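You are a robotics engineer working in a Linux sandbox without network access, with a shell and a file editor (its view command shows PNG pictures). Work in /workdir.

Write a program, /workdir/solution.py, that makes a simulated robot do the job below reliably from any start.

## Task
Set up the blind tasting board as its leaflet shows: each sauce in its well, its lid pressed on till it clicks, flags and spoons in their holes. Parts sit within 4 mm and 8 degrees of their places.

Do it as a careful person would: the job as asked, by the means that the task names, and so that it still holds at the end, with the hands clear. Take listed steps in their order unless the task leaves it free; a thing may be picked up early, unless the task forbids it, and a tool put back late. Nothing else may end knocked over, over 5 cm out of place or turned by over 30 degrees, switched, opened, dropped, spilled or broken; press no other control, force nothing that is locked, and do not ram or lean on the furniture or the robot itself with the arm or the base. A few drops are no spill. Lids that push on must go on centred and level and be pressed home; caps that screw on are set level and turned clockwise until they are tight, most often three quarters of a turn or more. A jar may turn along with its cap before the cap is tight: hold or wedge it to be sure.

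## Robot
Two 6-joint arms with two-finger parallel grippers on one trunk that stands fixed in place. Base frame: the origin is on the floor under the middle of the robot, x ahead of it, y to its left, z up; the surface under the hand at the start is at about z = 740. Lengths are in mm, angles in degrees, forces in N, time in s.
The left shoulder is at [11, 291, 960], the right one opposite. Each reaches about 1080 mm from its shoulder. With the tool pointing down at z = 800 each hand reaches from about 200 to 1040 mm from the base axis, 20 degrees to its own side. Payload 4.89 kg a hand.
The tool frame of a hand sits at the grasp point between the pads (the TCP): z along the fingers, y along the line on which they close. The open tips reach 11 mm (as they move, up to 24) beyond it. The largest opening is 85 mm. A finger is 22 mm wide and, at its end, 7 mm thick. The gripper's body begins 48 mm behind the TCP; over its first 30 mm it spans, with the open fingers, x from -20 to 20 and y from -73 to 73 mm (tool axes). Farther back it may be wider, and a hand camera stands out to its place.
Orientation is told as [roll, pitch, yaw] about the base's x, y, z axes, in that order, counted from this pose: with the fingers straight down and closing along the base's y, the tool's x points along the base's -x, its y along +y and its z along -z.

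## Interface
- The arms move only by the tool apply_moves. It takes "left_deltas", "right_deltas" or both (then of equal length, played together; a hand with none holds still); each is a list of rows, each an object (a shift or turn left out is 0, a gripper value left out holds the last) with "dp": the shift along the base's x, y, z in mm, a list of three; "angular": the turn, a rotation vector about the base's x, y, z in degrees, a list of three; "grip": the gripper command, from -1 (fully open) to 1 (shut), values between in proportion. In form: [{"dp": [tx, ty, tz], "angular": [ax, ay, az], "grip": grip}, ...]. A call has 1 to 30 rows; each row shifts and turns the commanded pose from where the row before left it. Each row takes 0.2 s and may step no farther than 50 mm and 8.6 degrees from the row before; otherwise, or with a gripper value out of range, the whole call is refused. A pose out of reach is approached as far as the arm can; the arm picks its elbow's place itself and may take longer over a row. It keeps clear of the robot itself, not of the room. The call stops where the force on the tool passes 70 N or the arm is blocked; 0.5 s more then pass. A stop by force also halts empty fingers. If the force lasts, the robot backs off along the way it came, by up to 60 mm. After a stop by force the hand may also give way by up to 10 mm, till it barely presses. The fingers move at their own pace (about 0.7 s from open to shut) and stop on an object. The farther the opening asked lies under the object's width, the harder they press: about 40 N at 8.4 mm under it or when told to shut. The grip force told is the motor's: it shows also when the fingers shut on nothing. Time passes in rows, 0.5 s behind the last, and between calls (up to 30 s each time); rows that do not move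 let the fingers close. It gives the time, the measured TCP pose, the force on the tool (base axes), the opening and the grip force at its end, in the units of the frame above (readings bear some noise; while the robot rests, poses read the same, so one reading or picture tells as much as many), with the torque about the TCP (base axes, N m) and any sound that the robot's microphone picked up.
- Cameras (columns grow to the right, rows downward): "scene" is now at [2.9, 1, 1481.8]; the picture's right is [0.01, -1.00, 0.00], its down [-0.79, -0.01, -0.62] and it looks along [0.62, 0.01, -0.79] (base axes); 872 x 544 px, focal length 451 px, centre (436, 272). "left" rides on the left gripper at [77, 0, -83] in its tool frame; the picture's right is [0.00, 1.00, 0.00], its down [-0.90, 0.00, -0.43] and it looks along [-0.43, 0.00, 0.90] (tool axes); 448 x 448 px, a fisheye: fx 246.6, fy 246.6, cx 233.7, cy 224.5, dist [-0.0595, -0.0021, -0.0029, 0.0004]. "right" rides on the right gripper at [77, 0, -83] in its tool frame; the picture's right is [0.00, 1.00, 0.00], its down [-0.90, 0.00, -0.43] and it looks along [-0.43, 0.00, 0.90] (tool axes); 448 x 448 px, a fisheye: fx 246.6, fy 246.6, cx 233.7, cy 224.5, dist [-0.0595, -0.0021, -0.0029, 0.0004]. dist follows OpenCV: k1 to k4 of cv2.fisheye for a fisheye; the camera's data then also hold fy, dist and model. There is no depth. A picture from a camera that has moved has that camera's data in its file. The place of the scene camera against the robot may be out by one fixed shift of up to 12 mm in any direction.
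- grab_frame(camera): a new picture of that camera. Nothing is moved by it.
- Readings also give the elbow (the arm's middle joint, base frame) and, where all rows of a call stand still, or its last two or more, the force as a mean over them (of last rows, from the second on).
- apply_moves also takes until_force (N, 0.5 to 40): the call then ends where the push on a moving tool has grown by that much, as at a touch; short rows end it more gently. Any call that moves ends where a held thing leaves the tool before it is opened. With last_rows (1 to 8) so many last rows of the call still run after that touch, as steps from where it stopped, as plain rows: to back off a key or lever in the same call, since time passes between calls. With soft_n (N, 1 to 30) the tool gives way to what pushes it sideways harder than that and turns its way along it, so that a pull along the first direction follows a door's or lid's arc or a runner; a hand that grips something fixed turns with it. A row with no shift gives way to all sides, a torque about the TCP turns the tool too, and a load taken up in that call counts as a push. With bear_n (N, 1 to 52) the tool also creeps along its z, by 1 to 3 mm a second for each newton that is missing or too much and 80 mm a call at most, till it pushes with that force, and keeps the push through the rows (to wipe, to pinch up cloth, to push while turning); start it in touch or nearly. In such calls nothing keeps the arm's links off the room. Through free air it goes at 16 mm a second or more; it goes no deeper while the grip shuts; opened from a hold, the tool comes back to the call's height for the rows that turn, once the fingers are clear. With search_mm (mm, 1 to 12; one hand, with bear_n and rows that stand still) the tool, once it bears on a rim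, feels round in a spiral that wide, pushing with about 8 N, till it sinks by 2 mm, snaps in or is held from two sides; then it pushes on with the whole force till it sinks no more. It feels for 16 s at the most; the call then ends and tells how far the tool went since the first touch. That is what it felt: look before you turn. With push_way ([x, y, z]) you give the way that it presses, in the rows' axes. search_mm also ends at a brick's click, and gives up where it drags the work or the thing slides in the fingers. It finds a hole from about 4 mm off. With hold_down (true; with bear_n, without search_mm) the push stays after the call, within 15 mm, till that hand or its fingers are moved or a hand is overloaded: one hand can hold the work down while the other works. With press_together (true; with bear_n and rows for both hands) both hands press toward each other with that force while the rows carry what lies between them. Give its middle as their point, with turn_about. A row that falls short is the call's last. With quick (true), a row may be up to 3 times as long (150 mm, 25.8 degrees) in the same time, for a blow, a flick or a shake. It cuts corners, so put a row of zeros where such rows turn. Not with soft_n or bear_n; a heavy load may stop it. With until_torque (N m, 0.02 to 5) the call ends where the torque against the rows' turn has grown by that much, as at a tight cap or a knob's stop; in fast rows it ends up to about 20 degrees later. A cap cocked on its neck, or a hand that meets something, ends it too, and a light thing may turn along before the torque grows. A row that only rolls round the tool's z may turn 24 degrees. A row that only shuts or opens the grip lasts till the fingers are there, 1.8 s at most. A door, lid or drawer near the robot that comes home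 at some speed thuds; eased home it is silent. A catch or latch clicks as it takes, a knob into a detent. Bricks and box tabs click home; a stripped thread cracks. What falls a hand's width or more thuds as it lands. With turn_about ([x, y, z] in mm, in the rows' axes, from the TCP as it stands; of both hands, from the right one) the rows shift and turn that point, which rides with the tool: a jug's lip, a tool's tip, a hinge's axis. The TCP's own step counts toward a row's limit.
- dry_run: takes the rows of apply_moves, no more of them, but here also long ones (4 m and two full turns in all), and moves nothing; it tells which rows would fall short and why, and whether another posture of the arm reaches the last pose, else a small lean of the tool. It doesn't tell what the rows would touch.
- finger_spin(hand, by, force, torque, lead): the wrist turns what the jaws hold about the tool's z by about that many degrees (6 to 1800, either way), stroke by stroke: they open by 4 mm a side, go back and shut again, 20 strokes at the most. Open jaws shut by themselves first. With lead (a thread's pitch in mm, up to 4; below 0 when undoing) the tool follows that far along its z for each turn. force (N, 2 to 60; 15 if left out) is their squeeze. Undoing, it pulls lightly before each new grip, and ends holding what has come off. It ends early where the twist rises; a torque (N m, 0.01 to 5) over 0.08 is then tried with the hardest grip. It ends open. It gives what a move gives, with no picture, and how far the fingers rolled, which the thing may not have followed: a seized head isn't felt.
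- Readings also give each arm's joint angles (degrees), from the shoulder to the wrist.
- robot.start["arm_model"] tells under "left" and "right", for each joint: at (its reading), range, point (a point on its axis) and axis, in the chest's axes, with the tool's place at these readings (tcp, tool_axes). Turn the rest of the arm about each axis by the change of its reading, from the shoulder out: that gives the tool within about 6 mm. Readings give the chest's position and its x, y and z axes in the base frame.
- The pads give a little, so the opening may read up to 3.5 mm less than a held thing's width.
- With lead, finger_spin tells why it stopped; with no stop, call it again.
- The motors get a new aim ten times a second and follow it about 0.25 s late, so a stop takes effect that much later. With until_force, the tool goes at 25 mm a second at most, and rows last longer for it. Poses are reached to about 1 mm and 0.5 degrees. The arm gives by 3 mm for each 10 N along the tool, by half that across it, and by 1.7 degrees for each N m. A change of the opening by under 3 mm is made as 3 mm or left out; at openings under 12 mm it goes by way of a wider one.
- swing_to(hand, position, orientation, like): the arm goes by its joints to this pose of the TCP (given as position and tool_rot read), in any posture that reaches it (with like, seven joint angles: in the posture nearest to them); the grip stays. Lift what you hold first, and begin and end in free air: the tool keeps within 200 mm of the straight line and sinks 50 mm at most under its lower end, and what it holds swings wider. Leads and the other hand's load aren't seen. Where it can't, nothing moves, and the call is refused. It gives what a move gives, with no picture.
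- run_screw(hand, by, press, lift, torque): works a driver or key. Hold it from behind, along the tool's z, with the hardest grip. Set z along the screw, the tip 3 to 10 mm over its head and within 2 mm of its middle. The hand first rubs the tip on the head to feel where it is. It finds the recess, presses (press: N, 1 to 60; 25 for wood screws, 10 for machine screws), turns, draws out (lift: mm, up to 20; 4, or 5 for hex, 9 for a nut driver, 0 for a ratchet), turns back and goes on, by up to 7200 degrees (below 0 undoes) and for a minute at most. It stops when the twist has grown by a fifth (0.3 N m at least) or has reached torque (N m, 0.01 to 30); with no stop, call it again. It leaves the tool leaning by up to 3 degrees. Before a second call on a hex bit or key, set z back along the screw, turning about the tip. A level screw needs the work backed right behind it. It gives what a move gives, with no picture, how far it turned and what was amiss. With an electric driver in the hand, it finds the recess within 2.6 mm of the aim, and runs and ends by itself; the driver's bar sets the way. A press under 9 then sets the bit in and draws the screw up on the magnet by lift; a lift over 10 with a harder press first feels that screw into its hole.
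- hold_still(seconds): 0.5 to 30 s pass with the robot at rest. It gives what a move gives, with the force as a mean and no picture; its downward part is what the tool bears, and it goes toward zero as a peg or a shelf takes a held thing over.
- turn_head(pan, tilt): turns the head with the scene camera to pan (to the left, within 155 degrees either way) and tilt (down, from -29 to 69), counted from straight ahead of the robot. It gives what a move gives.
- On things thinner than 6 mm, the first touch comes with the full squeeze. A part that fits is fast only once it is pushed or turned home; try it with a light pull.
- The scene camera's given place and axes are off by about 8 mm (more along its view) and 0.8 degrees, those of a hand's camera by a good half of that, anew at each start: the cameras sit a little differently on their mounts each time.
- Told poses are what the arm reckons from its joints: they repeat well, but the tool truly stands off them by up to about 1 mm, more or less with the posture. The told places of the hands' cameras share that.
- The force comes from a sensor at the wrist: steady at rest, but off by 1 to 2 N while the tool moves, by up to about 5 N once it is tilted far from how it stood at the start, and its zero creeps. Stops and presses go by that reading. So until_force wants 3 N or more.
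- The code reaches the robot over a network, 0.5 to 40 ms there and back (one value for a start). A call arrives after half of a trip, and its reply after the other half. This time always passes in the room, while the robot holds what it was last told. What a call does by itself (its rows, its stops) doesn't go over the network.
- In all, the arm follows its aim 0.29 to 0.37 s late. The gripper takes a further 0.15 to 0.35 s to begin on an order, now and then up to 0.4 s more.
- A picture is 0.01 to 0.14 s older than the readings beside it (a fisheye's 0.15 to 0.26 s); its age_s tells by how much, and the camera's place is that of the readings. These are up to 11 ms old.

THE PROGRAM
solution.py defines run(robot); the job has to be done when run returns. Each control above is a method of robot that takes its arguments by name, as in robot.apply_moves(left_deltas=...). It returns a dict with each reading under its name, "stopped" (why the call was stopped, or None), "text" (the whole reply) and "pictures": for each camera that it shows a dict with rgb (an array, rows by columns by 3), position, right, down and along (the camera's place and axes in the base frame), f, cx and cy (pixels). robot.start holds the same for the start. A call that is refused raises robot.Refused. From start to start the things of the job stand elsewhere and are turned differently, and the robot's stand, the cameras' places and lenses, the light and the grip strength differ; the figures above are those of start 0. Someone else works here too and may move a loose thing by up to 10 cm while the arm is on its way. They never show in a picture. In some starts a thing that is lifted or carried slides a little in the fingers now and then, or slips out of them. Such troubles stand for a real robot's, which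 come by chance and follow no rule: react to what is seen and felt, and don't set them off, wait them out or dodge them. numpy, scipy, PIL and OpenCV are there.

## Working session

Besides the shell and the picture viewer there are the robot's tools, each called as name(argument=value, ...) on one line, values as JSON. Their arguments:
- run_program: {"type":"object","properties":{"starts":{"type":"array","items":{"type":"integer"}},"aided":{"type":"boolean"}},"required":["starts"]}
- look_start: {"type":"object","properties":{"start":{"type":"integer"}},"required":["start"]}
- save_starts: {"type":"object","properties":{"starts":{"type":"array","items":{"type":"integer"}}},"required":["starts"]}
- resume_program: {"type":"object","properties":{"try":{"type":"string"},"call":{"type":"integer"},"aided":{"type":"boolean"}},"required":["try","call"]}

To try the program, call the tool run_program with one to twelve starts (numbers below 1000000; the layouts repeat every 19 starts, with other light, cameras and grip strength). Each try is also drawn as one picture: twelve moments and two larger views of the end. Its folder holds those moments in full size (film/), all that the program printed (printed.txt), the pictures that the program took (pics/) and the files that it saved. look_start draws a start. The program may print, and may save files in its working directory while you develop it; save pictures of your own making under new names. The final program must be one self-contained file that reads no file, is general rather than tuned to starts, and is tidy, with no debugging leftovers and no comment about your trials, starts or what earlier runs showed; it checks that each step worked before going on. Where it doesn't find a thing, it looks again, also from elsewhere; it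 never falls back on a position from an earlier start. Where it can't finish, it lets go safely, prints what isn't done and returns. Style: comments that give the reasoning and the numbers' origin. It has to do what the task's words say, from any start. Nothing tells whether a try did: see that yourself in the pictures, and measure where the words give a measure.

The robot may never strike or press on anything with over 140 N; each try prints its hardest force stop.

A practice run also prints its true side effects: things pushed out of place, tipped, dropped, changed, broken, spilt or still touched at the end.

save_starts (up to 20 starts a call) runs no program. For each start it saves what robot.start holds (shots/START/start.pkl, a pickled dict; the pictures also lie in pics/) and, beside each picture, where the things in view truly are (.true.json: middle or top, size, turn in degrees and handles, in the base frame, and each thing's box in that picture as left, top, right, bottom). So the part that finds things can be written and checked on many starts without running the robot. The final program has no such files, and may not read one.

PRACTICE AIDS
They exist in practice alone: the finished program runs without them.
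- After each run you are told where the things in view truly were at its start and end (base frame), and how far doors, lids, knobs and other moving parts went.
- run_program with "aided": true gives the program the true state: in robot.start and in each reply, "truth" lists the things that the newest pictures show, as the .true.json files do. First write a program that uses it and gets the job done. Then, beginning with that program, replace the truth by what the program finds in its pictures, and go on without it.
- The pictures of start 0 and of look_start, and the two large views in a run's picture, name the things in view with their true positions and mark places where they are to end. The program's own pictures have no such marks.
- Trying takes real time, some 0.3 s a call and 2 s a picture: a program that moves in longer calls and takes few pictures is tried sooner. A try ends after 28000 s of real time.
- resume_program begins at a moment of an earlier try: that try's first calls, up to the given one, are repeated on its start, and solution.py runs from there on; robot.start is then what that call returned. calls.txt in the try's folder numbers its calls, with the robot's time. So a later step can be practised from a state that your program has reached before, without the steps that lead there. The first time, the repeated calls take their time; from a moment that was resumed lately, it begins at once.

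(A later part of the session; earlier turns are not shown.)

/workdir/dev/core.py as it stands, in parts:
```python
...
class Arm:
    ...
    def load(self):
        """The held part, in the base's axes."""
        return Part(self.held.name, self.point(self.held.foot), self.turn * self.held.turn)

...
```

```bash
cd /workdir/dev/src; cat i_run.py; cat b_arm.py
```

```text
    def rescue(self, part, place):
        """Takes up a part that lies askew; if the grip doesn't let it go in upright, the other hand takes it over."""
        def effort(arm):
            return arm.distance(part.middle) + 10 * max(self.other(arm).distance(place.foot) - FAR_REACH, 0)

        for arm in sorted(self.arms, key=effort):
            self.use(arm)
            grip = self.choose_grip(part, 55)
            if grip:
                break
        else:
            self.make_room(part)
            raise Setback("it lies out of reach")
        self.approach(grip)
        self.take(grip)
        note("rescued", arm.gap, arm.held.foot)
        arm.move(arm.position + 25 * (part.axis if part.tilt < 20 else UP), step=5)
        if grip.passable:
            self.hand_over()
        if part.shape.round or not (grip.ready or grip.passable):
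            raise Setback("it has to be put down and taken anew")

    def make_room(self, part):
        """Takes the placed stick that stands nearest to the part's stem back to the rack, to be set again later."""
        scene = self.scene

        def distance(other, frame):
            return np.linalg.norm((other.placed(frame).foot - part.foot - 30 * part.axis)[:2])

        def frees(stick):
            return any(ranked_grips(part, differing(scene.solids(), stick.placed(scene.board).solids()), 55, None))

        near = [p for p in scene.done if not p.shape.round and distance(p, scene.board) < 90]
        if not near:
            return
        stick = min(near, key=lambda p: (not frees(p), distance(p, scene.board)))
        taken = [p.foot[:2] for p in (*scene.racked, self.slot)]
        slot = min((Part(stick.name, [*ab, RACK_FLOOR], turned(90)) for ab in RACK_SLOTS
                    if not any(np.allclose(ab, other) for other in taken)), key=lambda p: distance(p, scene.rack))
        place = slot.placed(scene.rack)
        arm = self.arm_for(part.foot, place.foot)
        self.tried = self.tried[:1]
        self.pinch(stick.placed(scene.board))
        scene.done.remove(stick)
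        self.todo.insert(0, stick)
        arm.rise(arm.position[2] + 30, step=6)
        turn = self.facing_stick(place).turn
        self.carry(place.foot - turn.apply(arm.held.foot), turn)
        self.seat(place)
        scene.racked.append(slot)
        note("made room", stick.name)

    def straighten(self, goal):
        """A falling part may have spun a placed stick in its round hole: a pinch puts it back in line."""
        place = goal.placed(self.scene.board)
        arm = self.arm_for(place.foot)
        self.pinch(place)
        arm.move(arm.position, self.facing_stick(place).turn)
        note("straightened", goal.name, arm.gap)
        self.release(place)

    def meetings(self):
        """Ways for the other hand to take the load over, each with a cost: its grip in the holding hand's axes,
        and the turn of the holding hand at which both lean alike to their own sides."""
        giver, shape = self.arm, self.arm.held.shape
        own, fingers = KDTree(hand_points(shape.width + 14)), hand_points(max(shape.opening, 44))
        for spin in range(0, 360, 15 if shape.round else 180):
            for lean in (0, -15, 15, -30, 30):
                grip = Grip(giver.held, spin, lean, opening=max(shape.opening, 44))
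                if not -0.88 < grip.way[2] < 0.5:
                    continue
                sweep = grip.tcp + grip.turn.apply(fingers) + grip.way * np.array([0, 25, 60])[:, None, None]
                room = own.query(sweep.reshape(-1, 3))[0].min()
                across, up = (v / np.linalg.norm(v) for v in ((UP - grip.way) * giver.outward, UP + grip.way))
                turn = Rotation.from_matrix([np.cross(across, up), across, up])
                twist = max(abs(tilt_and_yaw(t)[2]) for t in (turn, turn * grip.turn))
                if room > 4 and twist < 125:
                    yield abs(lean) / 3 + max(twist - 90, 0) / 3 - min(room, 14), grip, turn

    def hand_over(self):
        giver, taker = self.arm, self.other(self.arm)
        meeting = np.array([max(self.scene.board.xy[0], 450), 0, LOOKOUT])
        for cost, grip, turn in sorted(self.meetings(), key=lambda way: way[0])[:12]:
            tcp = meeting + turn.apply(grip.tcp)
            if (giver.can_reach([meeting], turn)
                    and taker.can_reach([tcp + turn.apply(grip.way) * STAND_OFF, tcp], turn * grip.turn)):
                break
        else:
            raise Setback("the hands cannot meet")
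        note("meet", cost, tilt_and_yaw(turn), tilt_and_yaw(turn * grip.turn))
        giver.travel(meeting, turn, HOVER)
        tcp, turn = giver.point(grip.tcp), giver.turn * grip.turn
        taker.grip(grip.opening)
        taker.move(tcp + turn.apply(UP) * STAND_OFF, turn)
        giver.play([{}])
        if not taker.feel(tcp, step=5, force=5):
            raise Setback("the hands touched")
        taker.take(grip.held(grip.tcp), grip.widest)
        note("taken over", taker.gap, taker.reading[taker.side + "_force"])
        giver.let_go()
        giver.back_off(90)
        self.use(taker)
        taker.play([{}])

    def put_down(self):
        """Sets the load down on bare table: a jar or lid upright if the grip allows, a stick as flat as it can."""
        arm, board = self.arm, self.scene.board
        outline, yaws = arm.outline(), (0, 90, -90)
        if arm.held.shape.round:
            lean = arm.lean if abs(arm.lean) < 51 else 0
        else:
            lean, yaws = np.clip(arm.lean + (-90 if arm.lean > 5 else 90), -60, 60), (90, -90)
        for margin in (35, 20, 8):
            relief = Relief(self.scene.solids(), margin)
            for ab in FREE_SPOTS:
                for turn in (turned(board.yaw + yaw, lean) for yaw in yaws):
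                    points = turn.apply(outline)
                    tcp = at_height(board.world(ab) - turn.apply(arm.held.middle)[:2], TABLE - points[:, 2].min())
                    if (relief.overlap(tcp + points) < 0.1 and NEAR_REACH < arm.distance(tcp) < FAR_REACH - 60
                            and arm.can_reach([at_height(tcp, HOVER), tcp], turn)):
                        self.carry(tcp, turn)
                        arm.lower(tcp[2] - 10, step=3)
                        note("put down", ab, margin, arm.position[2] - tcp[2])
                        arm.let_go()
                        return
        raise Setback("there is no room to put it down")

    def get_clear(self):
        """After a setback: leaves both hands empty and well over the table."""
        for arm in sorted(self.arms, key=lambda arm: bool(arm.held)):
            if arm.held:
                self.use(arm).go(arm.position + UP * 25, step=6)
                self.put_down()
            if not arm.parked:
                arm.back_off(60)
                arm.go(at_height(arm.position, max(HOVER, arm.position[2])))

    def place(self, goal):
        """Gets one part from wherever it is to its place on the board."""
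        scene = self.scene
        if goal.shape is LID:
            jars = [p for p in scene.done if p.shape is JAR and np.linalg.norm((p.foot - goal.foot)[:2]) < 10]
            if not jars:
                raise Setback("its jar is not in its well")
            goal = Part("lid", at_height(jars[0].foot, goal.foot[2]))
        place = goal.placed(scene.board)
        part = self.locate(goal.name) if self.astray else None
        if part:
            self.jolted = [p for p in scene.done if not p.shape.round]
            if part.near(place, 8):
                self.arm_for(place.foot)
                if not part.shape.round:
                    self.straighten(goal)
                if self.finish(goal):
                    return
            self.rescue(part, place)
        else:
            if self.astray and self.slot:
                scene.racked.insert(0, self.slot)
            self.astray = False
            (self.pick_round if goal.shape.round else self.pick_stick)(place)
        self.insert(goal)
        if not self.finish(goal):
            raise Setback("it is not seen to be in its place")

    def trouble_with(self, step, *args):
        try:
            step(*args)
        except (Setback, self.robot.Refused) as setback:
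            note("SETBACK", step.__name__, args and args[0].name, str(setback))
            return str(setback)
        return None

    def attempt(self, step, *args):
        """Tries a step till it works; gives the last reason if it never does."""
        self.astray, self.tried, self.slot = False, [], None
        for arm in self.arms:
            arm.clicked = False
        for _ in range(9):
            reason = self.trouble_with(step, *args)
            if not reason:
                break
            if self.trouble_with(self.get_clear) and self.trouble_with(self.get_clear):
                self.trouble_with(self.abandon)
        return reason

    def abandon(self):
        """The last resort: lowers the load where it is till it touches, and lets go."""
        for arm in self.arms:
            if arm.held:
                arm.lower(TABLE + tip_reach(0))
                arm.let_go()
        self.get_clear()

    def park(self):
        for arm in self.arms:
            arm.park()


def run(robot):
    steps = {Part(sauce, [*ab, WELL_FLOOR]): f"the {sauce} jar" for sauce, ab in WELLS.items()}
    steps |= {Part("lid", [*ab, LID_ON_JAR - LID_HEIGHT]): f"the lid of the {sauce} jar" for sauce, ab in WELLS.items()}
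    steps |= {Part(colour, [*ab, HOLE_FLOOR], turned(90)): f"the {colour} flag" for colour, ab in FLAG_HOLES.items()}
    steps |= {Part("spoon", [*ab, HOLE_FLOOR], turned(90)): f"the {row} spoon"
              for row, ab in zip(("back", "front"), SPOON_HOLES)}
    job = Job(robot)
    if reason := job.attempt(job.get_bearings):
        print("Nothing is done:", reason)
    else:
        job.todo = list(steps)
    while job.todo:
        goal = job.todo.pop(0)
        note("=====", steps[goal])
        if reason := job.attempt(job.place, goal):
            print(f"Not done: {steps[goal]}: {reason}")
    for goal in job.jolted:
        if goal in job.scene.done and (reason := job.attempt(job.straighten, goal)):
            print(f"Not checked for its turn: {steps[goal]}: {reason}")
    job.attempt(job.park)


NEAR_REACH, FAR_REACH = 300.0, 860.0
TOUCH = 3.5
HOVER, LOOKOUT = TABLE + 190, TABLE + 260


class Setback(Exception):
    """A step did not come off and has to be tried anew."""


def tip_reach(gap):
    return 24 - 13 * (gap / 85) ** 3


@cache
def hand_points(gap):
    """Points that fill out the fingers, knuckles, body and camera, from the TCP, with the hand at yaw 0."""
    half, tip = gap / 2, -tip_reach(gap)
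    boxes = [((-11, 11), (half, half + 7), (tip, tip + 6)), ((-11, 11), (half, half + 13), (tip + 6, tip + 41)),
             ((-20, 20), (half, half + 31), (tip + 41, 46)), ((-20, 20), (0, 55), (46, 58)),
             ((-20, 20), (55, 70), (58, 75)), ((-42, 42), (0, 42), (80, 140)), ((-98, -60), (0, 19), (78, 110))]
    sides = [np.stack(np.meshgrid(*(np.linspace(*span, n) for span, n in zip(spans, (6, 4, 3)))), -1) for spans in boxes]
    points = np.vstack([side.reshape(-1, 3) for side in sides])
    return np.vstack([points, points * [1, -1, 1]])


def tilt_and_yaw(turn):
    """A turn as a yaw followed by a tilt about a level axis. Blending these never takes the wrist the far way round."""
    _, _, z, w = turn.as_quat()
    yaw = (np.degrees(2 * np.arctan2(z, w)) + 180) % 360 - 180
    return np.array([*(turn * turned(-yaw)).as_rotvec(degrees=True)[:2], yaw])


class Arm:
    def __init__(self, robot, side):
        self.robot, self.side, self.reading = robot, side, robot.start
        self.pivot = np.add(robot.start["arm_model"][side]["point"][0], robot.start["chest position"])[:2]
        self.outward = np.sign(self.pivot[1])
        self.mount, self.white = np.zeros(6), np.full(3, 200.0)
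        self.calibrated = self.parked = self.clicked = False
        self.held = self.opening = self.backdrop = None

    @property
    def position(self):
        return np.array(self.reading[self.side + "_position"], float)

    @property
    def turn(self):
        return Rotation.from_euler("xyz", self.reading[self.side + "_tool_rot"], degrees=True)

    @property
    def gap(self):
        return self.reading[self.side + "_finger_gap"]

    @property
    def lift_force(self):
        return self.reading[self.side + "_force"][2]

    @property
    def load(self):
        """The held part, in the base's axes."""
        return Part(self.held.name, self.point(self.held.foot), self.turn * self.held.turn)

    @property
    def lean(self):
        """How far the hand has to lean for the held part to be upright."""
        return -np.degrees(np.arctan2(self.held.axis[0], self.held.axis[2]))

    def outline(self):
        """Points that fill out the hand and its load, in the hand's axes."""
        return np.vstack([hand_points(self.held.shape.width), *self.held.solids()])

    def point(self, offset):
        return self.position + self.turn.apply(offset)

    def offset(self, point):
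        return self.turn.inv().apply(point - self.position)

    def distance(self, xy):
        return np.linalg.norm(xy[:2] - self.pivot)

    def within_reach(self, xy):
        return self.pivot + (xy[:2] - self.pivot) * np.clip(self.distance(xy), NEAR_REACH, FAR_REACH) / self.distance(xy)

    def play(self, rows, **options):
        self.reading = self.robot.apply_moves(**{self.side + "_deltas": rows}, **options)
        self.parked = False
        self.clicked |= any(sound in str(self.reading.get("heard")) for sound in ("snap", "click"))
        if self.held and (self.gap < self.held.shape.width - 2.8 or "left the tool" in str(self.reading["stopped"])):
            self.let_go()
            raise Setback("it slipped out of the fingers")
        return not self.reading["stopped"]

    def look(self):
        for _ in range(3):
            before = self.position
            self.play([{}])
            if np.linalg.norm(self.position - before) < 0.4:
                break
        return View(self.robot.grab_frame(camera=self.side)["pictures"][self.side], self.mount, self.white)

    def grip(self, gap):
        if gap != self.opening:
            self.opening = gap
            self.play([{"grip": float(np.clip(1 - gap / 42.6, -1, 1))}])

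    def take(self, held, widest):
        self.grip(held.shape.squeeze)
        if not held.shape.width - 2.5 < self.gap < widest:
            self.grip(self.gap + 14)
            raise Setback("the fingers did not close on it")
        self.held = held

    def let_go(self):
        self.held = None
        self.grip(self.gap + 14)

    def path(self, position, turn, step):
        start, ends = self.position, [tilt_and_yaw(t) for t in (self.turn, turn)]
        n = int(max(np.linalg.norm(position - start) / step, np.linalg.norm(ends[1] - ends[0]) / 7.5)) + 1
        path, angles = np.linspace(start, position, n + 1), np.linspace(*ends, n + 1)
        out = path[:, :2] - self.pivot
        r = np.linalg.norm(out, axis=1)
        path[:, :2] = self.pivot + out * (np.maximum(r, min(r[0], r[-1], NEAR_REACH + 30)) / r)[:, None]
        tilts, yaws = (Rotation.from_rotvec(angles * part, degrees=True) for part in (1 - UP, UP))
        return path, tilts * yaws

    def follow(self, path, turns, **options):
        spins = (turns[1:] * turns[:-1].inv()).as_rotvec(degrees=True)
        rows = [{"dp": d.tolist(), "angular": s.tolist()} for d, s in zip(np.diff(path, axis=0), spins)]
        return all(self.play(rows[k:k + 30], **options) for k in range(0, len(rows), 30))

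    def go(self, position, turn=None, step=35, **options):
        return self.follow(*self.path(np.array(position, float), self.turn if turn is None else turn, step), **options)

    def move(self, position, turn=None, step=35):
        for _ in range(2):
            if not self.go(position, turn, step):
                raise Setback("the arm was stopped: " + self.reading["stopped"])
            if np.linalg.norm(self.position - position) < 4:
                return
        raise Setback("the arm fell short")

    def rise(self, z, step=35):
        if self.position[2] < z - 2:
            self.move([*self.position[:2], z], step=step)

    def travel(self, position, turn, height):
        height = max(height, position[2])
        self.rise(min(height, HOVER))
        self.move([*position[:2], height], turn)
        if height > position[2] + 2:
            self.move(position)

    def feel(self, position, step=4, force=TOUCH):
        """Goes straight there; False if it touches something on the way."""
        return self.go(position, step=step, until_force=force)

    def lower(self, z, step=4, force=TOUCH):
        return self.feel([*self.position[:2], z], step, force)

    def centre(self, offset, xy, tolerance=0.35):
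        for _ in range(5):
            error = xy[:2] - self.point(offset)[:2]
            if np.linalg.norm(error) < tolerance:
                return
            self.go(self.position + [*error, 0])

    def can_reach(self, positions, turn):
        rows = [{"dp": d.tolist()} for d in np.diff([self.position, *positions], axis=0)]
        rows[0]["angular"] = (turn * self.turn.inv()).as_rotvec(degrees=True).tolist()
        return "fall short" not in self.robot.dry_run(**{self.side + "_deltas": rows})["text"]

    def back_off(self, distance):
        self.go(self.point(UP * distance), step=15)

    def park(self):
        if not self.parked:
            self.travel([*self.pivot + [270, 200 * self.outward], 1030], turned(0), 1030)
            self.parked = True
```

```bash
cd /workdir/dev/src; cat a_head.py; cat g_sight.py
```

```text
"""Sets up the blind tasting board."""
from collections import namedtuple
from functools import cache

import cv2
import numpy as np
from scipy import ndimage
from scipy.optimize import least_squares, linear_sum_assignment
from scipy.spatial import KDTree
from scipy.spatial.transform import Rotation

TABLE = 740.0
BOARD_TOP = TABLE + 26
BOARD_FRONT, BOARD_BACK, BOARD_RIGHT, BOARD_LEFT = -74.2, 64.0, -193.0, 127.5
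STRIPE_FRONT, STRIPE_BACK, STRIPE_RIGHT, STRIPE_LEFT = -68.6, -61.4, -183.1, 117.5
WELLS = {"ketchup": (32, -92), "mustard": (32, 0), "barbecue": (32, 92),
         "mayonnaise": (-32, -92), "burger sauce": (-32, 0), "relish": (-32, 92)}
FLAG_HOLES = {"white": (32, -135), "blue": (32, -43), "pink": (32, 49),
              "teal": (-32, -135), "black": (-32, -43), "purple": (-32, 49)}
SPOON_HOLES = [(32, -175), (-32, -175)]
SMALL_HOLES = np.array(list(FLAG_HOLES.values()) + SPOON_HOLES, float)


def unit(yaw):
    return np.array([np.cos(np.radians(yaw)), np.sin(np.radians(yaw))])


def at_height(xy, z):
    xy = np.asarray(xy, float)
    return np.concatenate([xy[..., :2], np.broadcast_to(z, xy.shape[:-1])[..., None]], -1)


class Frame:
    """A place and a turn on the table: the first axis points away from the robot, the second to its left."""

    def __init__(self, x, y, yaw):
        self.xy, self.yaw = np.array([x, y], float), float(yaw)
        self.axes = np.array([unit(yaw), unit(yaw + 90)])

    def world(self, ab):
        return self.xy + np.asarray(ab, float) @ self.axes

    def local(self, xy):
        return (np.asarray(xy, float)[..., :2] - self.xy) @ self.axes.T


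class View:
    """One picture with its camera."""

    def __init__(self, picture, mount=np.zeros(6), white=np.full(3, 200.0)):
        self.picture, self.gain = picture, (200 / white).astype(np.float32)
        axes = np.stack([picture["right"], picture["down"], picture["along"]], 1)
        self.position = picture["position"] + axes @ mount[:3]
        self.axes = axes @ Rotation.from_rotvec(mount[3:], degrees=True).as_matrix()
        self.focal = np.array([picture["f"], picture.get("fy", picture["f"])])
        self.centre = np.array([picture["cx"], picture["cy"]])
        self.dist = picture["dist"] if picture.get("model") == "fisheye" else None

    def _bend(self, angle):
        return np.polyval([*self.dist[::-1], 1.0], angle * angle)

    def project(self, points):
        p = (np.asarray(points, float) - self.position) @ self.axes
        if self.dist is None:
            return self.centre + self.focal * p[..., :2] / np.maximum(p[..., 2:], 1e-6)
        r = np.maximum(np.hypot(p[..., 0], p[..., 1]), 1e-9)
        angle = np.minimum(np.arctan2(r, p[..., 2]), 1.5)
        return self.centre + self.focal * p[..., :2] * (angle * self._bend(angle) / r)[..., None]

    def on_level(self, uv, z):
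        """The points at the height z that these pixels look at."""
        m = (np.asarray(uv, float) - self.centre) / self.focal
        if self.dist is None:
            ray = at_height(m, 1.0)
        else:
            bent = np.maximum(np.hypot(m[..., 0], m[..., 1]), 1e-9)
            angle = bent
            for _ in range(8):
                angle = bent / self._bend(angle)
            ray = at_height(m * (np.sin(angle) / bent)[..., None], np.cos(angle))
        ray = ray @ self.axes.T
        return self.position + ray * ((z - self.position[2]) / ray[..., 2])[..., None]

    def shows(self, points):
        """Whether a hand camera has these points inside its picture and clear of its open fingers."""
        column, row = np.moveaxis(self.project(points) - self.centre, -1, 0)
        inside = (np.hypot(column, row) < 245) & (abs(self.project(points) - 223.5) < 220).all(-1)
        return inside & ((row < 38) | ((abs(column) < 70) & (row < 140)))

    def sample(self, points):
        uv = self.project(points).astype(np.float32)
        return cv2.remap(self.picture["rgb"] * self.gain, uv[..., 0], uv[..., 1], cv2.INTER_CUBIC).clip(0)


class Plan:
    """A picture redrawn as seen from straight above, true to scale for things at the height z."""

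    def __init__(self, view, frame, half, z, step):
        self.frame, self.step = frame, step
        self.a, self.b = (step * np.arange(-int(h / step), int(h / step) + 1) for h in half)
        self.xy = frame.world(np.stack(np.meshgrid(self.a, self.b, indexing="ij"), -1))
        self.rgb = view.sample(at_height(self.xy, z))


def lightness(rgb):
    return np.log(rgb.mean(-1) + 4)


def greyness(rgb):
    return np.log((rgb[..., 2] + 4) / (rgb[..., 0] + 4))


def mean_under(image, mask):
    return cv2.filter2D(image, -1, mask.astype(np.float32) / mask.sum(), borderType=cv2.BORDER_REPLICATE)


def box(ab, a0, a1, b0, b1, grow=0):
    return (ab[..., 0] > a0 - grow) & (ab[..., 0] < a1 + grow) & (ab[..., 1] > b0 - grow) & (ab[..., 1] < b1 + grow)


def find_board(view, around, half, yaws):
    plan = Plan(view, Frame(*around, 0), np.add(half, 220), BOARD_TOP, 2.5)
    grey, light = greyness(plan.rgb).clip(-0.9, 0.2), lightness(plan.rgb)
    r = np.arange(-88, 89) * plan.step
    offsets = np.stack(np.meshgrid(r, r, indexing="ij"), -1)
    best = (-9, None)
    for yaw in yaws:
        ab = Frame(0, 0, yaw).local(offsets)
        outline = BOARD_FRONT, BOARD_BACK, BOARD_RIGHT, BOARD_LEFT
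        stripe = STRIPE_FRONT, STRIPE_BACK, STRIPE_RIGHT, STRIPE_LEFT
        slab = mean_under(grey, box(ab, *outline)) - mean_under(grey, box(ab, *outline, 20) & ~box(ab, *outline))
        line = mean_under(light, box(ab, *stripe)) - mean_under(light, box(ab, *stripe, 7) & ~box(ab, *stripe))
        score = (slab.clip(0) * line.clip(0))[88:-88, 88:-88]
        i, j = np.unravel_index(score.argmax(), score.shape)
        if score[i, j] > best[0]:
            best = score[i, j], Frame(*plan.xy[i + 88, j + 88], yaw)
    return best[1] if best[0] > 0.15 else None


def hole_offset(view, frame, z):
    """How far from the frame's origin an empty small hole lies, or None if there is none within 3.5 mm."""
    plan = Plan(view, frame, (11, 11), z, 0.4)
    light, shift = plan.rgb.mean(-1), np.zeros(2)
    for _ in range(4):
        r = np.hypot(plan.a[:, None] - shift[0], plan.b - shift[1])
        rim = light[(r > 5.5) & (r < 7.5)]
        level = np.median(rim)
        weight = (0.8 * level - light).clip(0) * (r < 5.5) + 1e-6
        shift = np.array([weight.sum(1) @ plan.a, weight.sum(0) @ plan.b]) / weight.sum()
    clean = light[r < 2].mean() < 0.6 * level and rim.std() < 0.15 * level
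    return shift if clean and np.hypot(*shift) < 3.5 else None


def board_marks(view, board):
    """Finds the small holes and points of the stripe within 3 mm of where this board pose has them.

    Each row gives the mark's place on the board, the direction in which it is sharp, and its pixel."""
    step, marks = 0.4, []

    def add(ab, shift, way):
        marks.append([*ab, *way, *view.project(at_height(board.world(np.add(ab, shift)), BOARD_TOP))])

    def patch(ab, half):
        plan = Plan(view, Frame(*board.world(ab), board.yaw), half, BOARD_TOP, step)
        return plan.rgb.mean(-1), plan.a, plan.b

    for hole in SMALL_HOLES:
        shift = hole_offset(view, Frame(*board.world(hole), board.yaw), BOARD_TOP)
        if shift is not None:
            add(hole, shift, (1, 0))
            add(hole, shift, (0, 1))

    def crossing(profile, along, rising):
        """Where the profile steps between grey and white, if that step is clean."""
        slope = np.gradient(cv2.GaussianBlur(profile[None], (0, 0), 1.5)[0]) * (1 if rising else -1)
        k = slope[5:-5].argmax() + 5
        if slope[k] < 0.04 * profile.max() or not 5 < k < len(slope) - 6:
            return None
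        weight = slope[k - 4:k + 5].clip(0) ** 2
        return weight @ along[k - 4:k + 5] / weight.sum()

    middle, width = (STRIPE_FRONT + STRIPE_BACK) / 2, STRIPE_BACK - STRIPE_FRONT
    for b in np.linspace(STRIPE_RIGHT + 10, STRIPE_LEFT - 10, 12):
        light, a, _ = patch((middle, b), (9, 5))
        edges = [crossing(light.mean(1), a, rising) for rising in (True, False)]
        if None not in edges and abs(edges[1] - edges[0] - width) < 1.2:
            add((middle, b), (np.mean(edges), 0), (1, 0))
    for end, rising in ((STRIPE_RIGHT, True), (STRIPE_LEFT, False)):
        light, _, b = patch((middle, end), (1.5, 6))
        edge = crossing(light.mean(0), b, rising)
        if edge is not None:
            add((middle, end), (0, edge), (0, 1))
    return np.array(marks).reshape(-1, 6)


def mark_errors(view, board, marks):
    seen = board.local(view.on_level(marks[:, 4:], BOARD_TOP))
    return ((seen - marks[:, :2]) * marks[:, 2:4]).sum(1)


def align_board(view, board, reach):
    """Shifts a board pose by up to reach, to where its stripe and holes best match the picture."""
    plan = Plan(view, board, (80 + reach, 200 + reach), BOARD_TOP, 1.0)
    ab = np.stack(np.meshgrid(np.arange(-80, 81), np.arange(-200, 201), indexing="ij"), -1)
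    r = np.linalg.norm(ab[:, :, None] - SMALL_HOLES, axis=-1).min(-1)
    stripe = STRIPE_FRONT, STRIPE_BACK, STRIPE_RIGHT, STRIPE_LEFT
    light = lightness(plan.rgb)
    score = (mean_under(light, box(ab, *stripe)) - mean_under(light, box(ab, *stripe, 4) & ~box(ab, *stripe))
             + mean_under(light, (r > 4) & (r < 7)) - mean_under(light, r < 3))[80:-80, 200:-200]
    i, j = np.unravel_index(score.argmax(), score.shape)
    return Frame(*plan.xy[i + 80, j + 200], board.yaw)


def fit_board(view, board):
    """The board's pose as this picture shows it, or None."""
    for _ in range(2):
        marks = board_marks(view, board)
        if min(marks[:, 2].sum() / 5, marks[:, 3].sum() / 2) < 1:
            return None
        fit = least_squares(lambda p: mark_errors(view, Frame(*p), marks), [*board.xy, board.yaw],
                            loss="cauchy", f_scale=0.3)
        board = Frame(*fit.x)
    return board if np.median(abs(fit.fun)) < 0.5 else None


def fit_mount(pictures, board, mount):
    """How a hand camera truly sits: the correction under which all its pictures show the same board."""
    for _ in range(3):
        views = [View(p, mount) for p in pictures]
        marks = [board_marks(v, align_board(v, board, 25)) for v in views]

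        def errors(p):
            found = [mark_errors(View(q, p[3:]), Frame(*p[:3]), m) for q, m in zip(pictures, marks)]
            return np.concatenate(found + [p[3:] / [50, 50, 50, 5, 5, 5]])

        fit = least_squares(errors, [*board.xy, board.yaw, *mount], loss="soft_l1", f_scale=0.4)
        board, mount = Frame(*fit.x[:3]), fit.x[3:]
    return (mount, board) if len(fit.fun) > 60 and np.median(abs(fit.fun)) < 0.4 else None


def stripe_white(view, board):
    ab = np.linspace([-65, STRIPE_RIGHT + 15], [-65, STRIPE_LEFT - 15], 30)
    return np.median(view.sample(at_height(board.world(ab), BOARD_TOP)[None])[0], 0)


VIEWPOINTS = {"right": [(10, -200), (170, -200), (170, -30)], "left": [(10, 140), (170, 140), (10, -30)]}
LOOKOUTS = [(170, -90), (170, -280), (10, -280), (10, -30), (170, 30), (170, 230), (10, 230),
            (90, -380), (90, -180), (-60, -160), (-60, 110), (90, 130), (90, 330)]
Backdrop = namedtuple("Backdrop", "board views solids")


class Observer:
    """Moves the empty hands about to keep the scene up to date. One arm works at a time, the other is parked."""

    def __init__(self, robot):
        self.robot, self.scene = robot, Scene()
        self.arms = [Arm(robot, "right"), Arm(robot, "left")]
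        self.arm = None

    def other(self, arm):
        return self.arms[arm is self.arms[0]]

    def use(self, arm):
        self.other(arm).park()
        self.arm = arm
        return arm

    def arm_for(self, source, *targets):
        def effort(arm):
            far = max(arm.distance(p) for p in (source, *targets))
            return arm.distance(source) + 10 * max(far - FAR_REACH + 30, 0) - 120 * (arm is self.arm)
        return self.use(min(self.arms, key=effort))

    def view_from(self, xy, z, yaw):
        arm = self.arm
        arm.travel([*arm.within_reach(xy), z], turned(yaw), max(z, min(arm.position[2], LOOKOUT)))
        return arm.look()

    def views_of(self, xy, z):
        """Pictures from over a spot and then from beside it: the lamp's glare can hide a sauce from one place."""
        for aside in ((0, 0), (0, 45), (0, -45)):
            yield self.view_from(xy[:2] + aside, z, self.scene.board.yaw)

    def find_board(self):
        picture = self.robot.start["pictures"]["scene"]
        for head in ((0, 52), (25, 52), (-25, 52), (0, 40), (0, 65), None):
            self.scene.board = find_board(View(picture), (550, 0), (350, 450), range(-40, 41, 2))
            if self.scene.board:
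                return
            if head:
                for arm in self.arms:
                    arm.park()
                self.robot.turn_head(pan=head[0], tilt=head[1])
                picture = self.robot.grab_frame(camera="scene")["pictures"]["scene"]
        raise Setback("the board is not to be seen")

    def calibrate(self, arm):
        self.use(arm).grip(85)
        board, side = self.scene.board, arm.outward
        poses = [(20, -30, LOOKOUT, 0), (20, 100 * side - 30, 900, 0), (0, -30, 900, 90 * side),
                 (20, -100 * side - 30, 900, 0), (0, -30, 900, -90 * side)]
        views = [self.view_from(board.world(p[:2]), p[2], board.yaw + p[3]) for p in poses]
        self.scene.board = find_board(views[0], board.xy, (110, 110), board.yaw + np.arange(-20, 21, 2)) or board
        fit = fit_mount([v.picture for v in views], self.scene.board, arm.mount)
        if not fit:
            raise Setback("the hand camera does not show the board well")
        arm.mount, self.scene.board = fit
        arm.white = np.median([stripe_white(View(v.picture, arm.mount), self.scene.board) for v in views], 0)
        arm.calibrated = True
        note("calibrated", arm.side, arm.mount, self.scene.board.xy, self.scene.board.yaw, arm.white)

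    def get_bearings(self):
        if not self.scene.board:
            self.find_board()
        for arm in self.arms:
            if not arm.calibrated:
                self.calibrate(arm)
        self.find_rack()
        for arm in (self.arm, self.other(self.arm)):
            self.renew_backdrop(arm)

    def sight_board(self, view):
        """Brings the board's pose up to date; False if this picture didn't do and the hand went elsewhere for it."""
        arm, known = self.arm, self.scene.board
        board = at_once = fit_board(view, known)
        if not board:
            arm.rise(min(arm.position[2] + 90, LOOKOUT))
            board = fit_board(arm.look(), known)
            note("board from higher up", bool(board))
        if not board:
            view = self.view_from(known.world((20, -30)), LOOKOUT, known.yaw)
            rough = find_board(view, known.xy, (120, 120), known.yaw + np.arange(-30, 31, 2))
            board = rough and fit_board(view, align_board(view, rough, 10))
            note("board found anew", board and (board.xy, board.yaw))
        if not board:
            raise Setback("the board is not to be seen")
        self.scene.board = board
        return bool(at_once)

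    def lookouts(self, near):
        board = self.scene.board
        for ab in sorted(LOOKOUTS, key=lambda ab: np.linalg.norm(board.world(ab) - [60, 0] - near[:2])):
            self.arm_for(board.world(ab)).grip(85)
            view = self.view_from(board.world(ab), LOOKOUT, board.yaw)
            self.scene.note_parts(view)
            yield view

    def whereabouts(self, name, near):
        views = self.lookouts(near)
        while not (known := [part for part in self.scene.loose if part.name == name]):
            if not next(views, None):
                raise Setback("it is not to be seen")
        return min(known, key=lambda part: np.linalg.norm(part.foot - near))

    def find_rack(self):
        scene = self.scene
        near = scene.rack.xy if scene.rack else scene.board.world((150, -30))
        for view in self.lookouts(near):
            rough = find_rack(view, Frame(*near, scene.board.yaw), (130, 170))
            rack = rough and fit_rack(view, rough)
            if rack:
                scene.rack = rack
                note("rack", rack.xy, rack.yaw)
                return
        raise Setback("the rack is not to be seen")

    def sight_rack(self):
        """Looks at the rack from the front: where it stands and, the first time, which slot holds what."""
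        scene = self.scene
        for back, lost in ((-25, False), (-5, False), (-25, True)):
            if lost:
                self.find_rack()
            if not self.arm or self.arm.distance(scene.rack.xy) > FAR_REACH:
                self.arm_for(scene.rack.xy)
            self.arm.grip(85)
            view = self.view_from(scene.rack.world((back, 0)), TABLE + 210, scene.rack.yaw)
            rack = fit_rack(view, scene.rack)
            if rack:
                note("rack", back, rack.xy - scene.rack.xy, rack.yaw - scene.rack.yaw)
                scene.rack = rack
                if not scene.rack_read:
                    scene.read_rack(view)
                return
        raise Setback("the rack is not seen well")

    def look_over(self, arm, board):
        self.use(arm).grip(85)
        views = [self.view_from(board.world(ab), LOOKOUT, board.yaw) for ab in VIEWPOINTS[arm.side]]
        for view in views:
            self.scene.note_parts(view)
        return views

    def renew_backdrop(self, arm):
        """Keeps pictures of how things stand, against which a part shows up wherever it may fall."""
        if not arm.backdrop or differing(arm.backdrop.solids, self.scene.solids()):
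            views = self.look_over(arm, self.scene.board)
            arm.backdrop = Backdrop(self.scene.board, views, self.scene.solids())

    def changes(self, arm, views, shape, unsteady=()):
        centre, half = np.round(self.scene.board.world((50, -30))), np.array([270, 400])
        moved = differing(arm.backdrop.solids, self.scene.solids()) + solids_of(unsteady)
        return [Change(old, new, centre, half, moved, self.scene.standing(), shape.shade)
                for old, new in zip(arm.backdrop.views, views)]

    def locate(self, name):
        """The pose of a part that has gone astray, or None if it can be picked up in the usual way."""
        scene, known = self.scene, list(self.scene.loose)
        views = {arm: self.look_over(arm, arm.backdrop.board) for arm in (self.arm, self.other(self.arm))}
        upright = [p for p in scene.loose if p.name == name and not any(p.near(k, 10) for k in known)]
        if upright and SHAPES[name] is JAR:
            note("upright", upright[0].middle)
            return None
        scene.loose = [p for p in scene.loose if p not in upright]
        every_view = sum(views.values(), [])
        for lid in upright:
            if hollow(every_view, lid):
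                keep("locate", name, self, views, lid.flipped(), upright)
                return lid.flipped()
        sticks = [p for p in scene.parts() if not p.shape.round]
        changes = [change for arm in views for change in self.changes(arm, views[arm], SHAPES[name], sticks)]
        part = fit_fallen(name, changes, Relief(scene.solids(), 0))
        part = part and right_way_round(part, every_view)
        keep("locate", name, self, views, part, upright)
        if part and not any(p.near(part, 7) for p in upright):
            return part
        scene.loose += upright
        return None

    def stick_stands(self, place):
        """Whether a flag or spoon has newly come to stand there."""
        arm = self.arm
        views = self.look_over(arm, arm.backdrop.board)
        changes = self.changes(arm, views, place.shape)
        part = settle_pose(place, changes, 1.5, 150)
        stands = confirmed(part, changes, 1, 0.25) and part.near(place, 12, 25)
        keep("stands", place.name, self, {arm: views}, part, stands)
        return views if stands else None
```

```bash
cd /workdir/dev; cat t_off.py; python t_off.py '020*' | tail -40; cat src/x_hook.py
```

```text
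from t_loc import *
import collections
np.set_printoptions(precision=1,suppress=True,linewidth=200)
out=collections.defaultdict(list)
for d in sorted(glob.glob('/workdir/runs/'+sys.argv[1])):
    run=os.path.basename(d); f=f'keeps/{run}.pkl'
    if not os.path.exists(f): pickle.dump(load(run)[1],open(f,'wb'))
    for e in pickle.load(open(f,'rb')):
        if e['tag']!='stands': continue
        p=mkpart(e['part']); T=[t for t in e['truth'] if e['name'] in t['name']]
        if not T: continue
        t=min(T,key=lambda t:np.linalg.norm(t['centre']-p.middle)); b=Frame(*e['board'])
        J=[x for x in e['truth'] if 'sample' in x['name'] and 'lid' not in x['name']]
        corr=np.mean([b.local(x['centre'])-min(map(np.array,WELLS.values()),key=lambda w:np.linalg.norm(w-b.local(x['centre']))) for x in J],0) if J else 0
        ab=b.local(t['centre'])-corr; o=ab-min(SMALL_HOLES,key=lambda h:np.linalg.norm(h-ab))
        out['spoon' if e['name']=='spoon' else 'flag'].append((*o,np.hypot(*o),t['tilt'],t['yaw']))
        if e['name']=='spoon': print(run[-2:],e['n'],o,round(np.hypot(*o),1),t['tilt'],t['yaw'],t['foot_top_z'],corr)
F=np.array(out['flag']); print(len(F),np.percentile(F[:,2],[10,50,90,100]),collections.Counter(F[:,3]),F[:,:2].mean(0))


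import pickle, sys, traceback
_LOG, _KEEP, _NOTES, _N = [], [], open('notes.txt', 'w'), [0]
np.set_printoptions(precision=2, suppress=True, linewidth=250)
def note(*a):
    print(f'[{_N[0]}]', *[round(float(x), 2) if isinstance(x, (float, np.floating)) else x for x in a], file=_NOTES, flush=True)
def _pp(p): return p and (p.name, p.foot, p.turn.as_quat())
def _vv(v): return (v.picture, v.mount_, v.white_, v.truth_)
def keep(tag, name, job, views, part, extra):
    sc = job.scene
    T = {}
    for vs in views.values():
        for v in vs:
            for t in v.truth_ or []: T[t['name'], tuple(t['centre'])] = t
    key = {'lid': 'lid', 'spoon': 'spoon'}.get(name, name)
    near = sorted((t for t in T.values() if key in t['name']), key=lambda t: np.linalg.norm(np.array(t['centre']) - (part.middle if part else 0)))
    note(tag, name, part and (part.middle, 'tilt', round(part.tilt), 'axis', part.axis), 'extra', extra if tag == 'stands' else [p.middle for p in extra],
         'TRUTH', [(t['centre'], t['tilt'], t['yaw']) for t in near[:1 if part else 6]])
    _KEEP.append(dict(n=_N[0], tag=tag, name=name, part=_pp(part), board=(*sc.board.xy, sc.board.yaw), solids=sc.solids(), standing=sc.standing(), truth=list(T.values()),
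                      arms=[dict(side=a.side, old=[_vv(v) for v in a.backdrop.views], new=[_vv(v) for v in vs], solids=a.backdrop.solids) for a, vs in views.items()]))
_look, _run, _play = Arm.look, run, Arm.play
class _Proxy:
    def __init__(s, r): s._r = r; s.start = r.start; s.Refused = r.Refused; s.truth = None
    def __getattr__(s, k):
        f = getattr(s._r, k)
        def g(**kw):
            _N[0] += 1; r = f(**kw)
            if k == 'grab_frame': s.truth = r.get('truth')
            st = r.get('stopped')
            if st and 'as much as was asked' not in st: note('STOP', st[:140])
            if r.get('heard') and 'snap' not in str(r.get('heard')): note('HEARD', r['heard'])
            return r
        return g
def _spy(self):
    v = _look(self); fr = sys._getframe(1)
    v.mount_, v.white_, v.truth_ = self.mount.copy(), self.white.copy(), self.robot.truth
    _LOG.append(dict(n=_N[0], tag=fr.f_code.co_name + '<' + fr.f_back.f_code.co_name, pic=v.picture, mount=v.mount_, white=v.white_, side=self.side,
                     pos=self.position, rot=self.turn.as_rotvec(degrees=True), gap=self.gap, truth=self.robot.truth))
    return v
Arm.look = _spy
# forced drops: _DROP = share of the parts dropped once, by kind
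_D = dict(armed=False, rows=0, rng=None)
_attempt = Job.attempt
def _att(self, step, *args):
    _D['armed'] = False
    if step.__name__ == 'place':
        kind = 'jar' if args[0].shape is JAR else 'lid' if args[0].shape is LID else 'stick'
        _D['armed'] = _D['rng'].random() < _DROP.get(kind, 0); _D['rows'] = _D['rng'].integers(1, 46 if kind == 'stick' else 32)
    return _attempt(self, step, *args)
Job.attempt = _att
def _drop(self, rows, **o):
    if self.held and _D['armed'] and not o.get('bear_n'):
        if _D['rows'] < len(rows):
            k = _D['rows']; _D['armed'] = False; sh = self.held.shape
            g = lambda gap: float(np.clip(1 - gap / 42.6, -1, 1))
            rows = [dict(r) for r in rows]; rows[k]['grip'] = g(sh.width + 9)
            self.reading = self.robot.apply_moves(**{self.side + '_deltas': rows}, **o)
            note('FORCED DROP', self.held.name, 'row', k, 'of', len(rows), 'end', self.load.foot)
            self.robot.hold_still(seconds=1); self.opening = self.gap; self.let_go()
            raise Setback('it slipped out of the fingers')
        _D['rows'] -= len(rows)
    return _play(self, rows, **o)
Arm.play = _drop
def run(robot):
    p = _Proxy(robot); _D['rng'] = np.random.default_rng(int(abs(robot.start['left_position'][0] * 1000 + robot.start['pictures']['scene']['rgb'].sum())) + _SEED)
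    try:
        _run(p)
        _LOG.append(dict(n=_N[0], tag='end', pic=robot.grab_frame(camera='scene')['pictures']['scene'], side='scene'))
    except Exception:
        note(traceback.format_exc()); raise
    finally:
        pickle.dump((_LOG, _KEEP), open('log.pkl', 'wb'))Traceback (most recent call last):
  File "/workdir/dev/t_off.py", line 18, in <module>
    F=np.array(out['flag']); print(len(F),np.percentile(F[:,2],[10,50,90,100]),collections.Counter(F[:,3]),F[:,:2].mean(0))
                                                        ~^^^^^
IndexError: too many indices for array: array is 1-dimensional, but 2 were indexed
```

```bash
cd /workdir; ls runs | tail -40; python - <<'E'
import json,glob
f=sorted(glob.glob('shots/0/*.true.json')+glob.glob('shots/0/pics/*.true.json'))
print(f)
d=json.load(open(f[0]))
for t in (d if isinstance(d,list) else d.get('things',d)):
    print(str(t)[:330])
E
```

```text
010_start6
010_start9
011_start0
012_start1
012_start10
012_start11
012_start12
012_start2
012_start3
012_start4
012_start5
012_start6
012_start7
012_start8
012_start9
013_start0
014_start0
015_start14
015_start15
016_start16
016_start17
016_start18
016_start19
017_start17
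018_start20
018_start21
018_start22
018_start23
018_start24
018_start25
018_start26
018_start27
018_start28
018_start29
019_start22
019_start25
019_start29
020_start22
020_start25
020_start29
['shots/0/pics/000_left.true.json', 'shots/0/pics/000_right.true.json', 'shots/0/pics/000_scene.true.json']
{'name': 'barbecue sauce sample', 'centre': [428.0, -156.0, 760.0], 'size': [42.0, 42.0, 41.0], 'yaw': -122.0, 'tilt': 0, 'foot_top_z': [740.0, 781.0], 'box': [85, 89, 118, 120]}
{'name': 'pink flag', 'centre': [696.0, 5.0, 786.0], 'size': [28.0, 5.0, 84.0], 'yaw': -94.0, 'tilt': 3, 'foot_top_z': [743.0, 829.0], 'box': [178, 237, 196, 260]}
{'name': 'mustard sample', 'centre': [775.0, -54.0, 760.0], 'size': [42.0, 42.0, 41.0], 'yaw': -137.0, 'tilt': 0, 'foot_top_z': [740.0, 781.0], 'box': [156, 256, 180, 284]}
{'name': 'blue flag', 'centre': [703.0, 136.0, 786.0], 'size': [28.0, 5.0, 84.0], 'yaw': -94.0, 'tilt': 4, 'foot_top_z': [743.0, 829.0], 'box': [255, 242, 273, 261]}
{'name': 'ketchup sample', 'centre': [423.0, -246.0, 760.0], 'size': [42.0, 42.0, 41.0], 'yaw': -168.0, 'tilt': 0, 'foot_top_z': [740.0, 781.0], 'box': [52, 97, 83, 127]}
{'name': 'white flag', 'centre': [688.0, -87.0, 786.0], 'size': [28.0, 5.0, 84.0], 'yaw': -94.0, 'tilt': 3, 'foot_top_z': [743.0, 829.0], 'box': [127, 233, 149, 253]}
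{'name': 'relish sample', 'centre': [764.0, -266.0, 760.0], 'size': [42.0, 42.0, 41.0], 'yaw': 95.0, 'tilt': 0, 'foot_top_z': [740.0, 781.0], 'box': [75, 248, 97, 273]}
{'name': 'purple flag', 'centre': [704.0, 89.0, 786.0], 'size': [28.0, 5.0, 84.0], 'yaw': -94.0, 'tilt': 4, 'foot_top_z': [743.0, 829.0], 'box': [225, 240, 243, 264]}
{'name': 'burger sauce sample', 'centre': [493.0, -257.0, 760.0], 'size': [42.0, 42.0, 41.0], 'yaw': 111.0, 'tilt': 0, 'foot_top_z': [740.0, 781.0], 'box': [51, 132, 79, 160]}
{'name': 'black flag', 'centre': [691.0, -43.0, 786.0], 'size': [28.0, 5.0, 84.0], 'yaw': -94.0, 'tilt': 3, 'foot_top_z': [743.0, 829.0], 'box': [150, 235, 170, 255]}
{'name': 'mayonnaise sample', 'centre': [616.0, -267.0, 760.0], 'size': [42.0, 42.0, 41.0], 'yaw': 169.0, 'tilt': 0, 'foot_top_z': [740.0, 781.0], 'box': [59, 189, 82, 214]}
{'name': 'teal flag', 'centre': [697.0, 45.0, 786.0], 'size': [28.0, 5.0, 84.0], 'yaw': -94.0, 'tilt': 3, 'foot_top_z': [743.0, 829.0], 'box': [200, 238, 217, 259]}
{'name': 'tasting spoon', 'centre': [685.0, -129.0, 798.0], 'size': [22.0, 6.0, 108.0], 'yaw': -94.0, 'tilt': 0, 'foot_top_z': [744.0, 852.0], 'box': [105, 231, 129, 256]}
{'name': 'tasting spoon', 'centre': [682.0, -173.0, 798.0], 'size': [22.0, 6.0, 108.0], 'yaw': -94.0, 'tilt': 0, 'foot_top_z': [744.0, 852.0], 'box': [86, 229, 111, 254]}
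{'name': 'sample lid', 'centre': [715.0, 254.0, 746.0], 'size': [46.0, 46.0, 12.0], 'yaw': -80.0, 'tilt': 0, 'foot_top_z': [740.0, 752.0], 'box': [305, 231, 327, 254]}
{'name': 'sample lid', 'centre': [409.0, -65.0, 746.0], 'size': [46.0, 46.0, 12.0], 'yaw': -96.0, 'tilt': 0, 'foot_top_z': [740.0, 752.0], 'box': [132, 72, 164, 102]}
```

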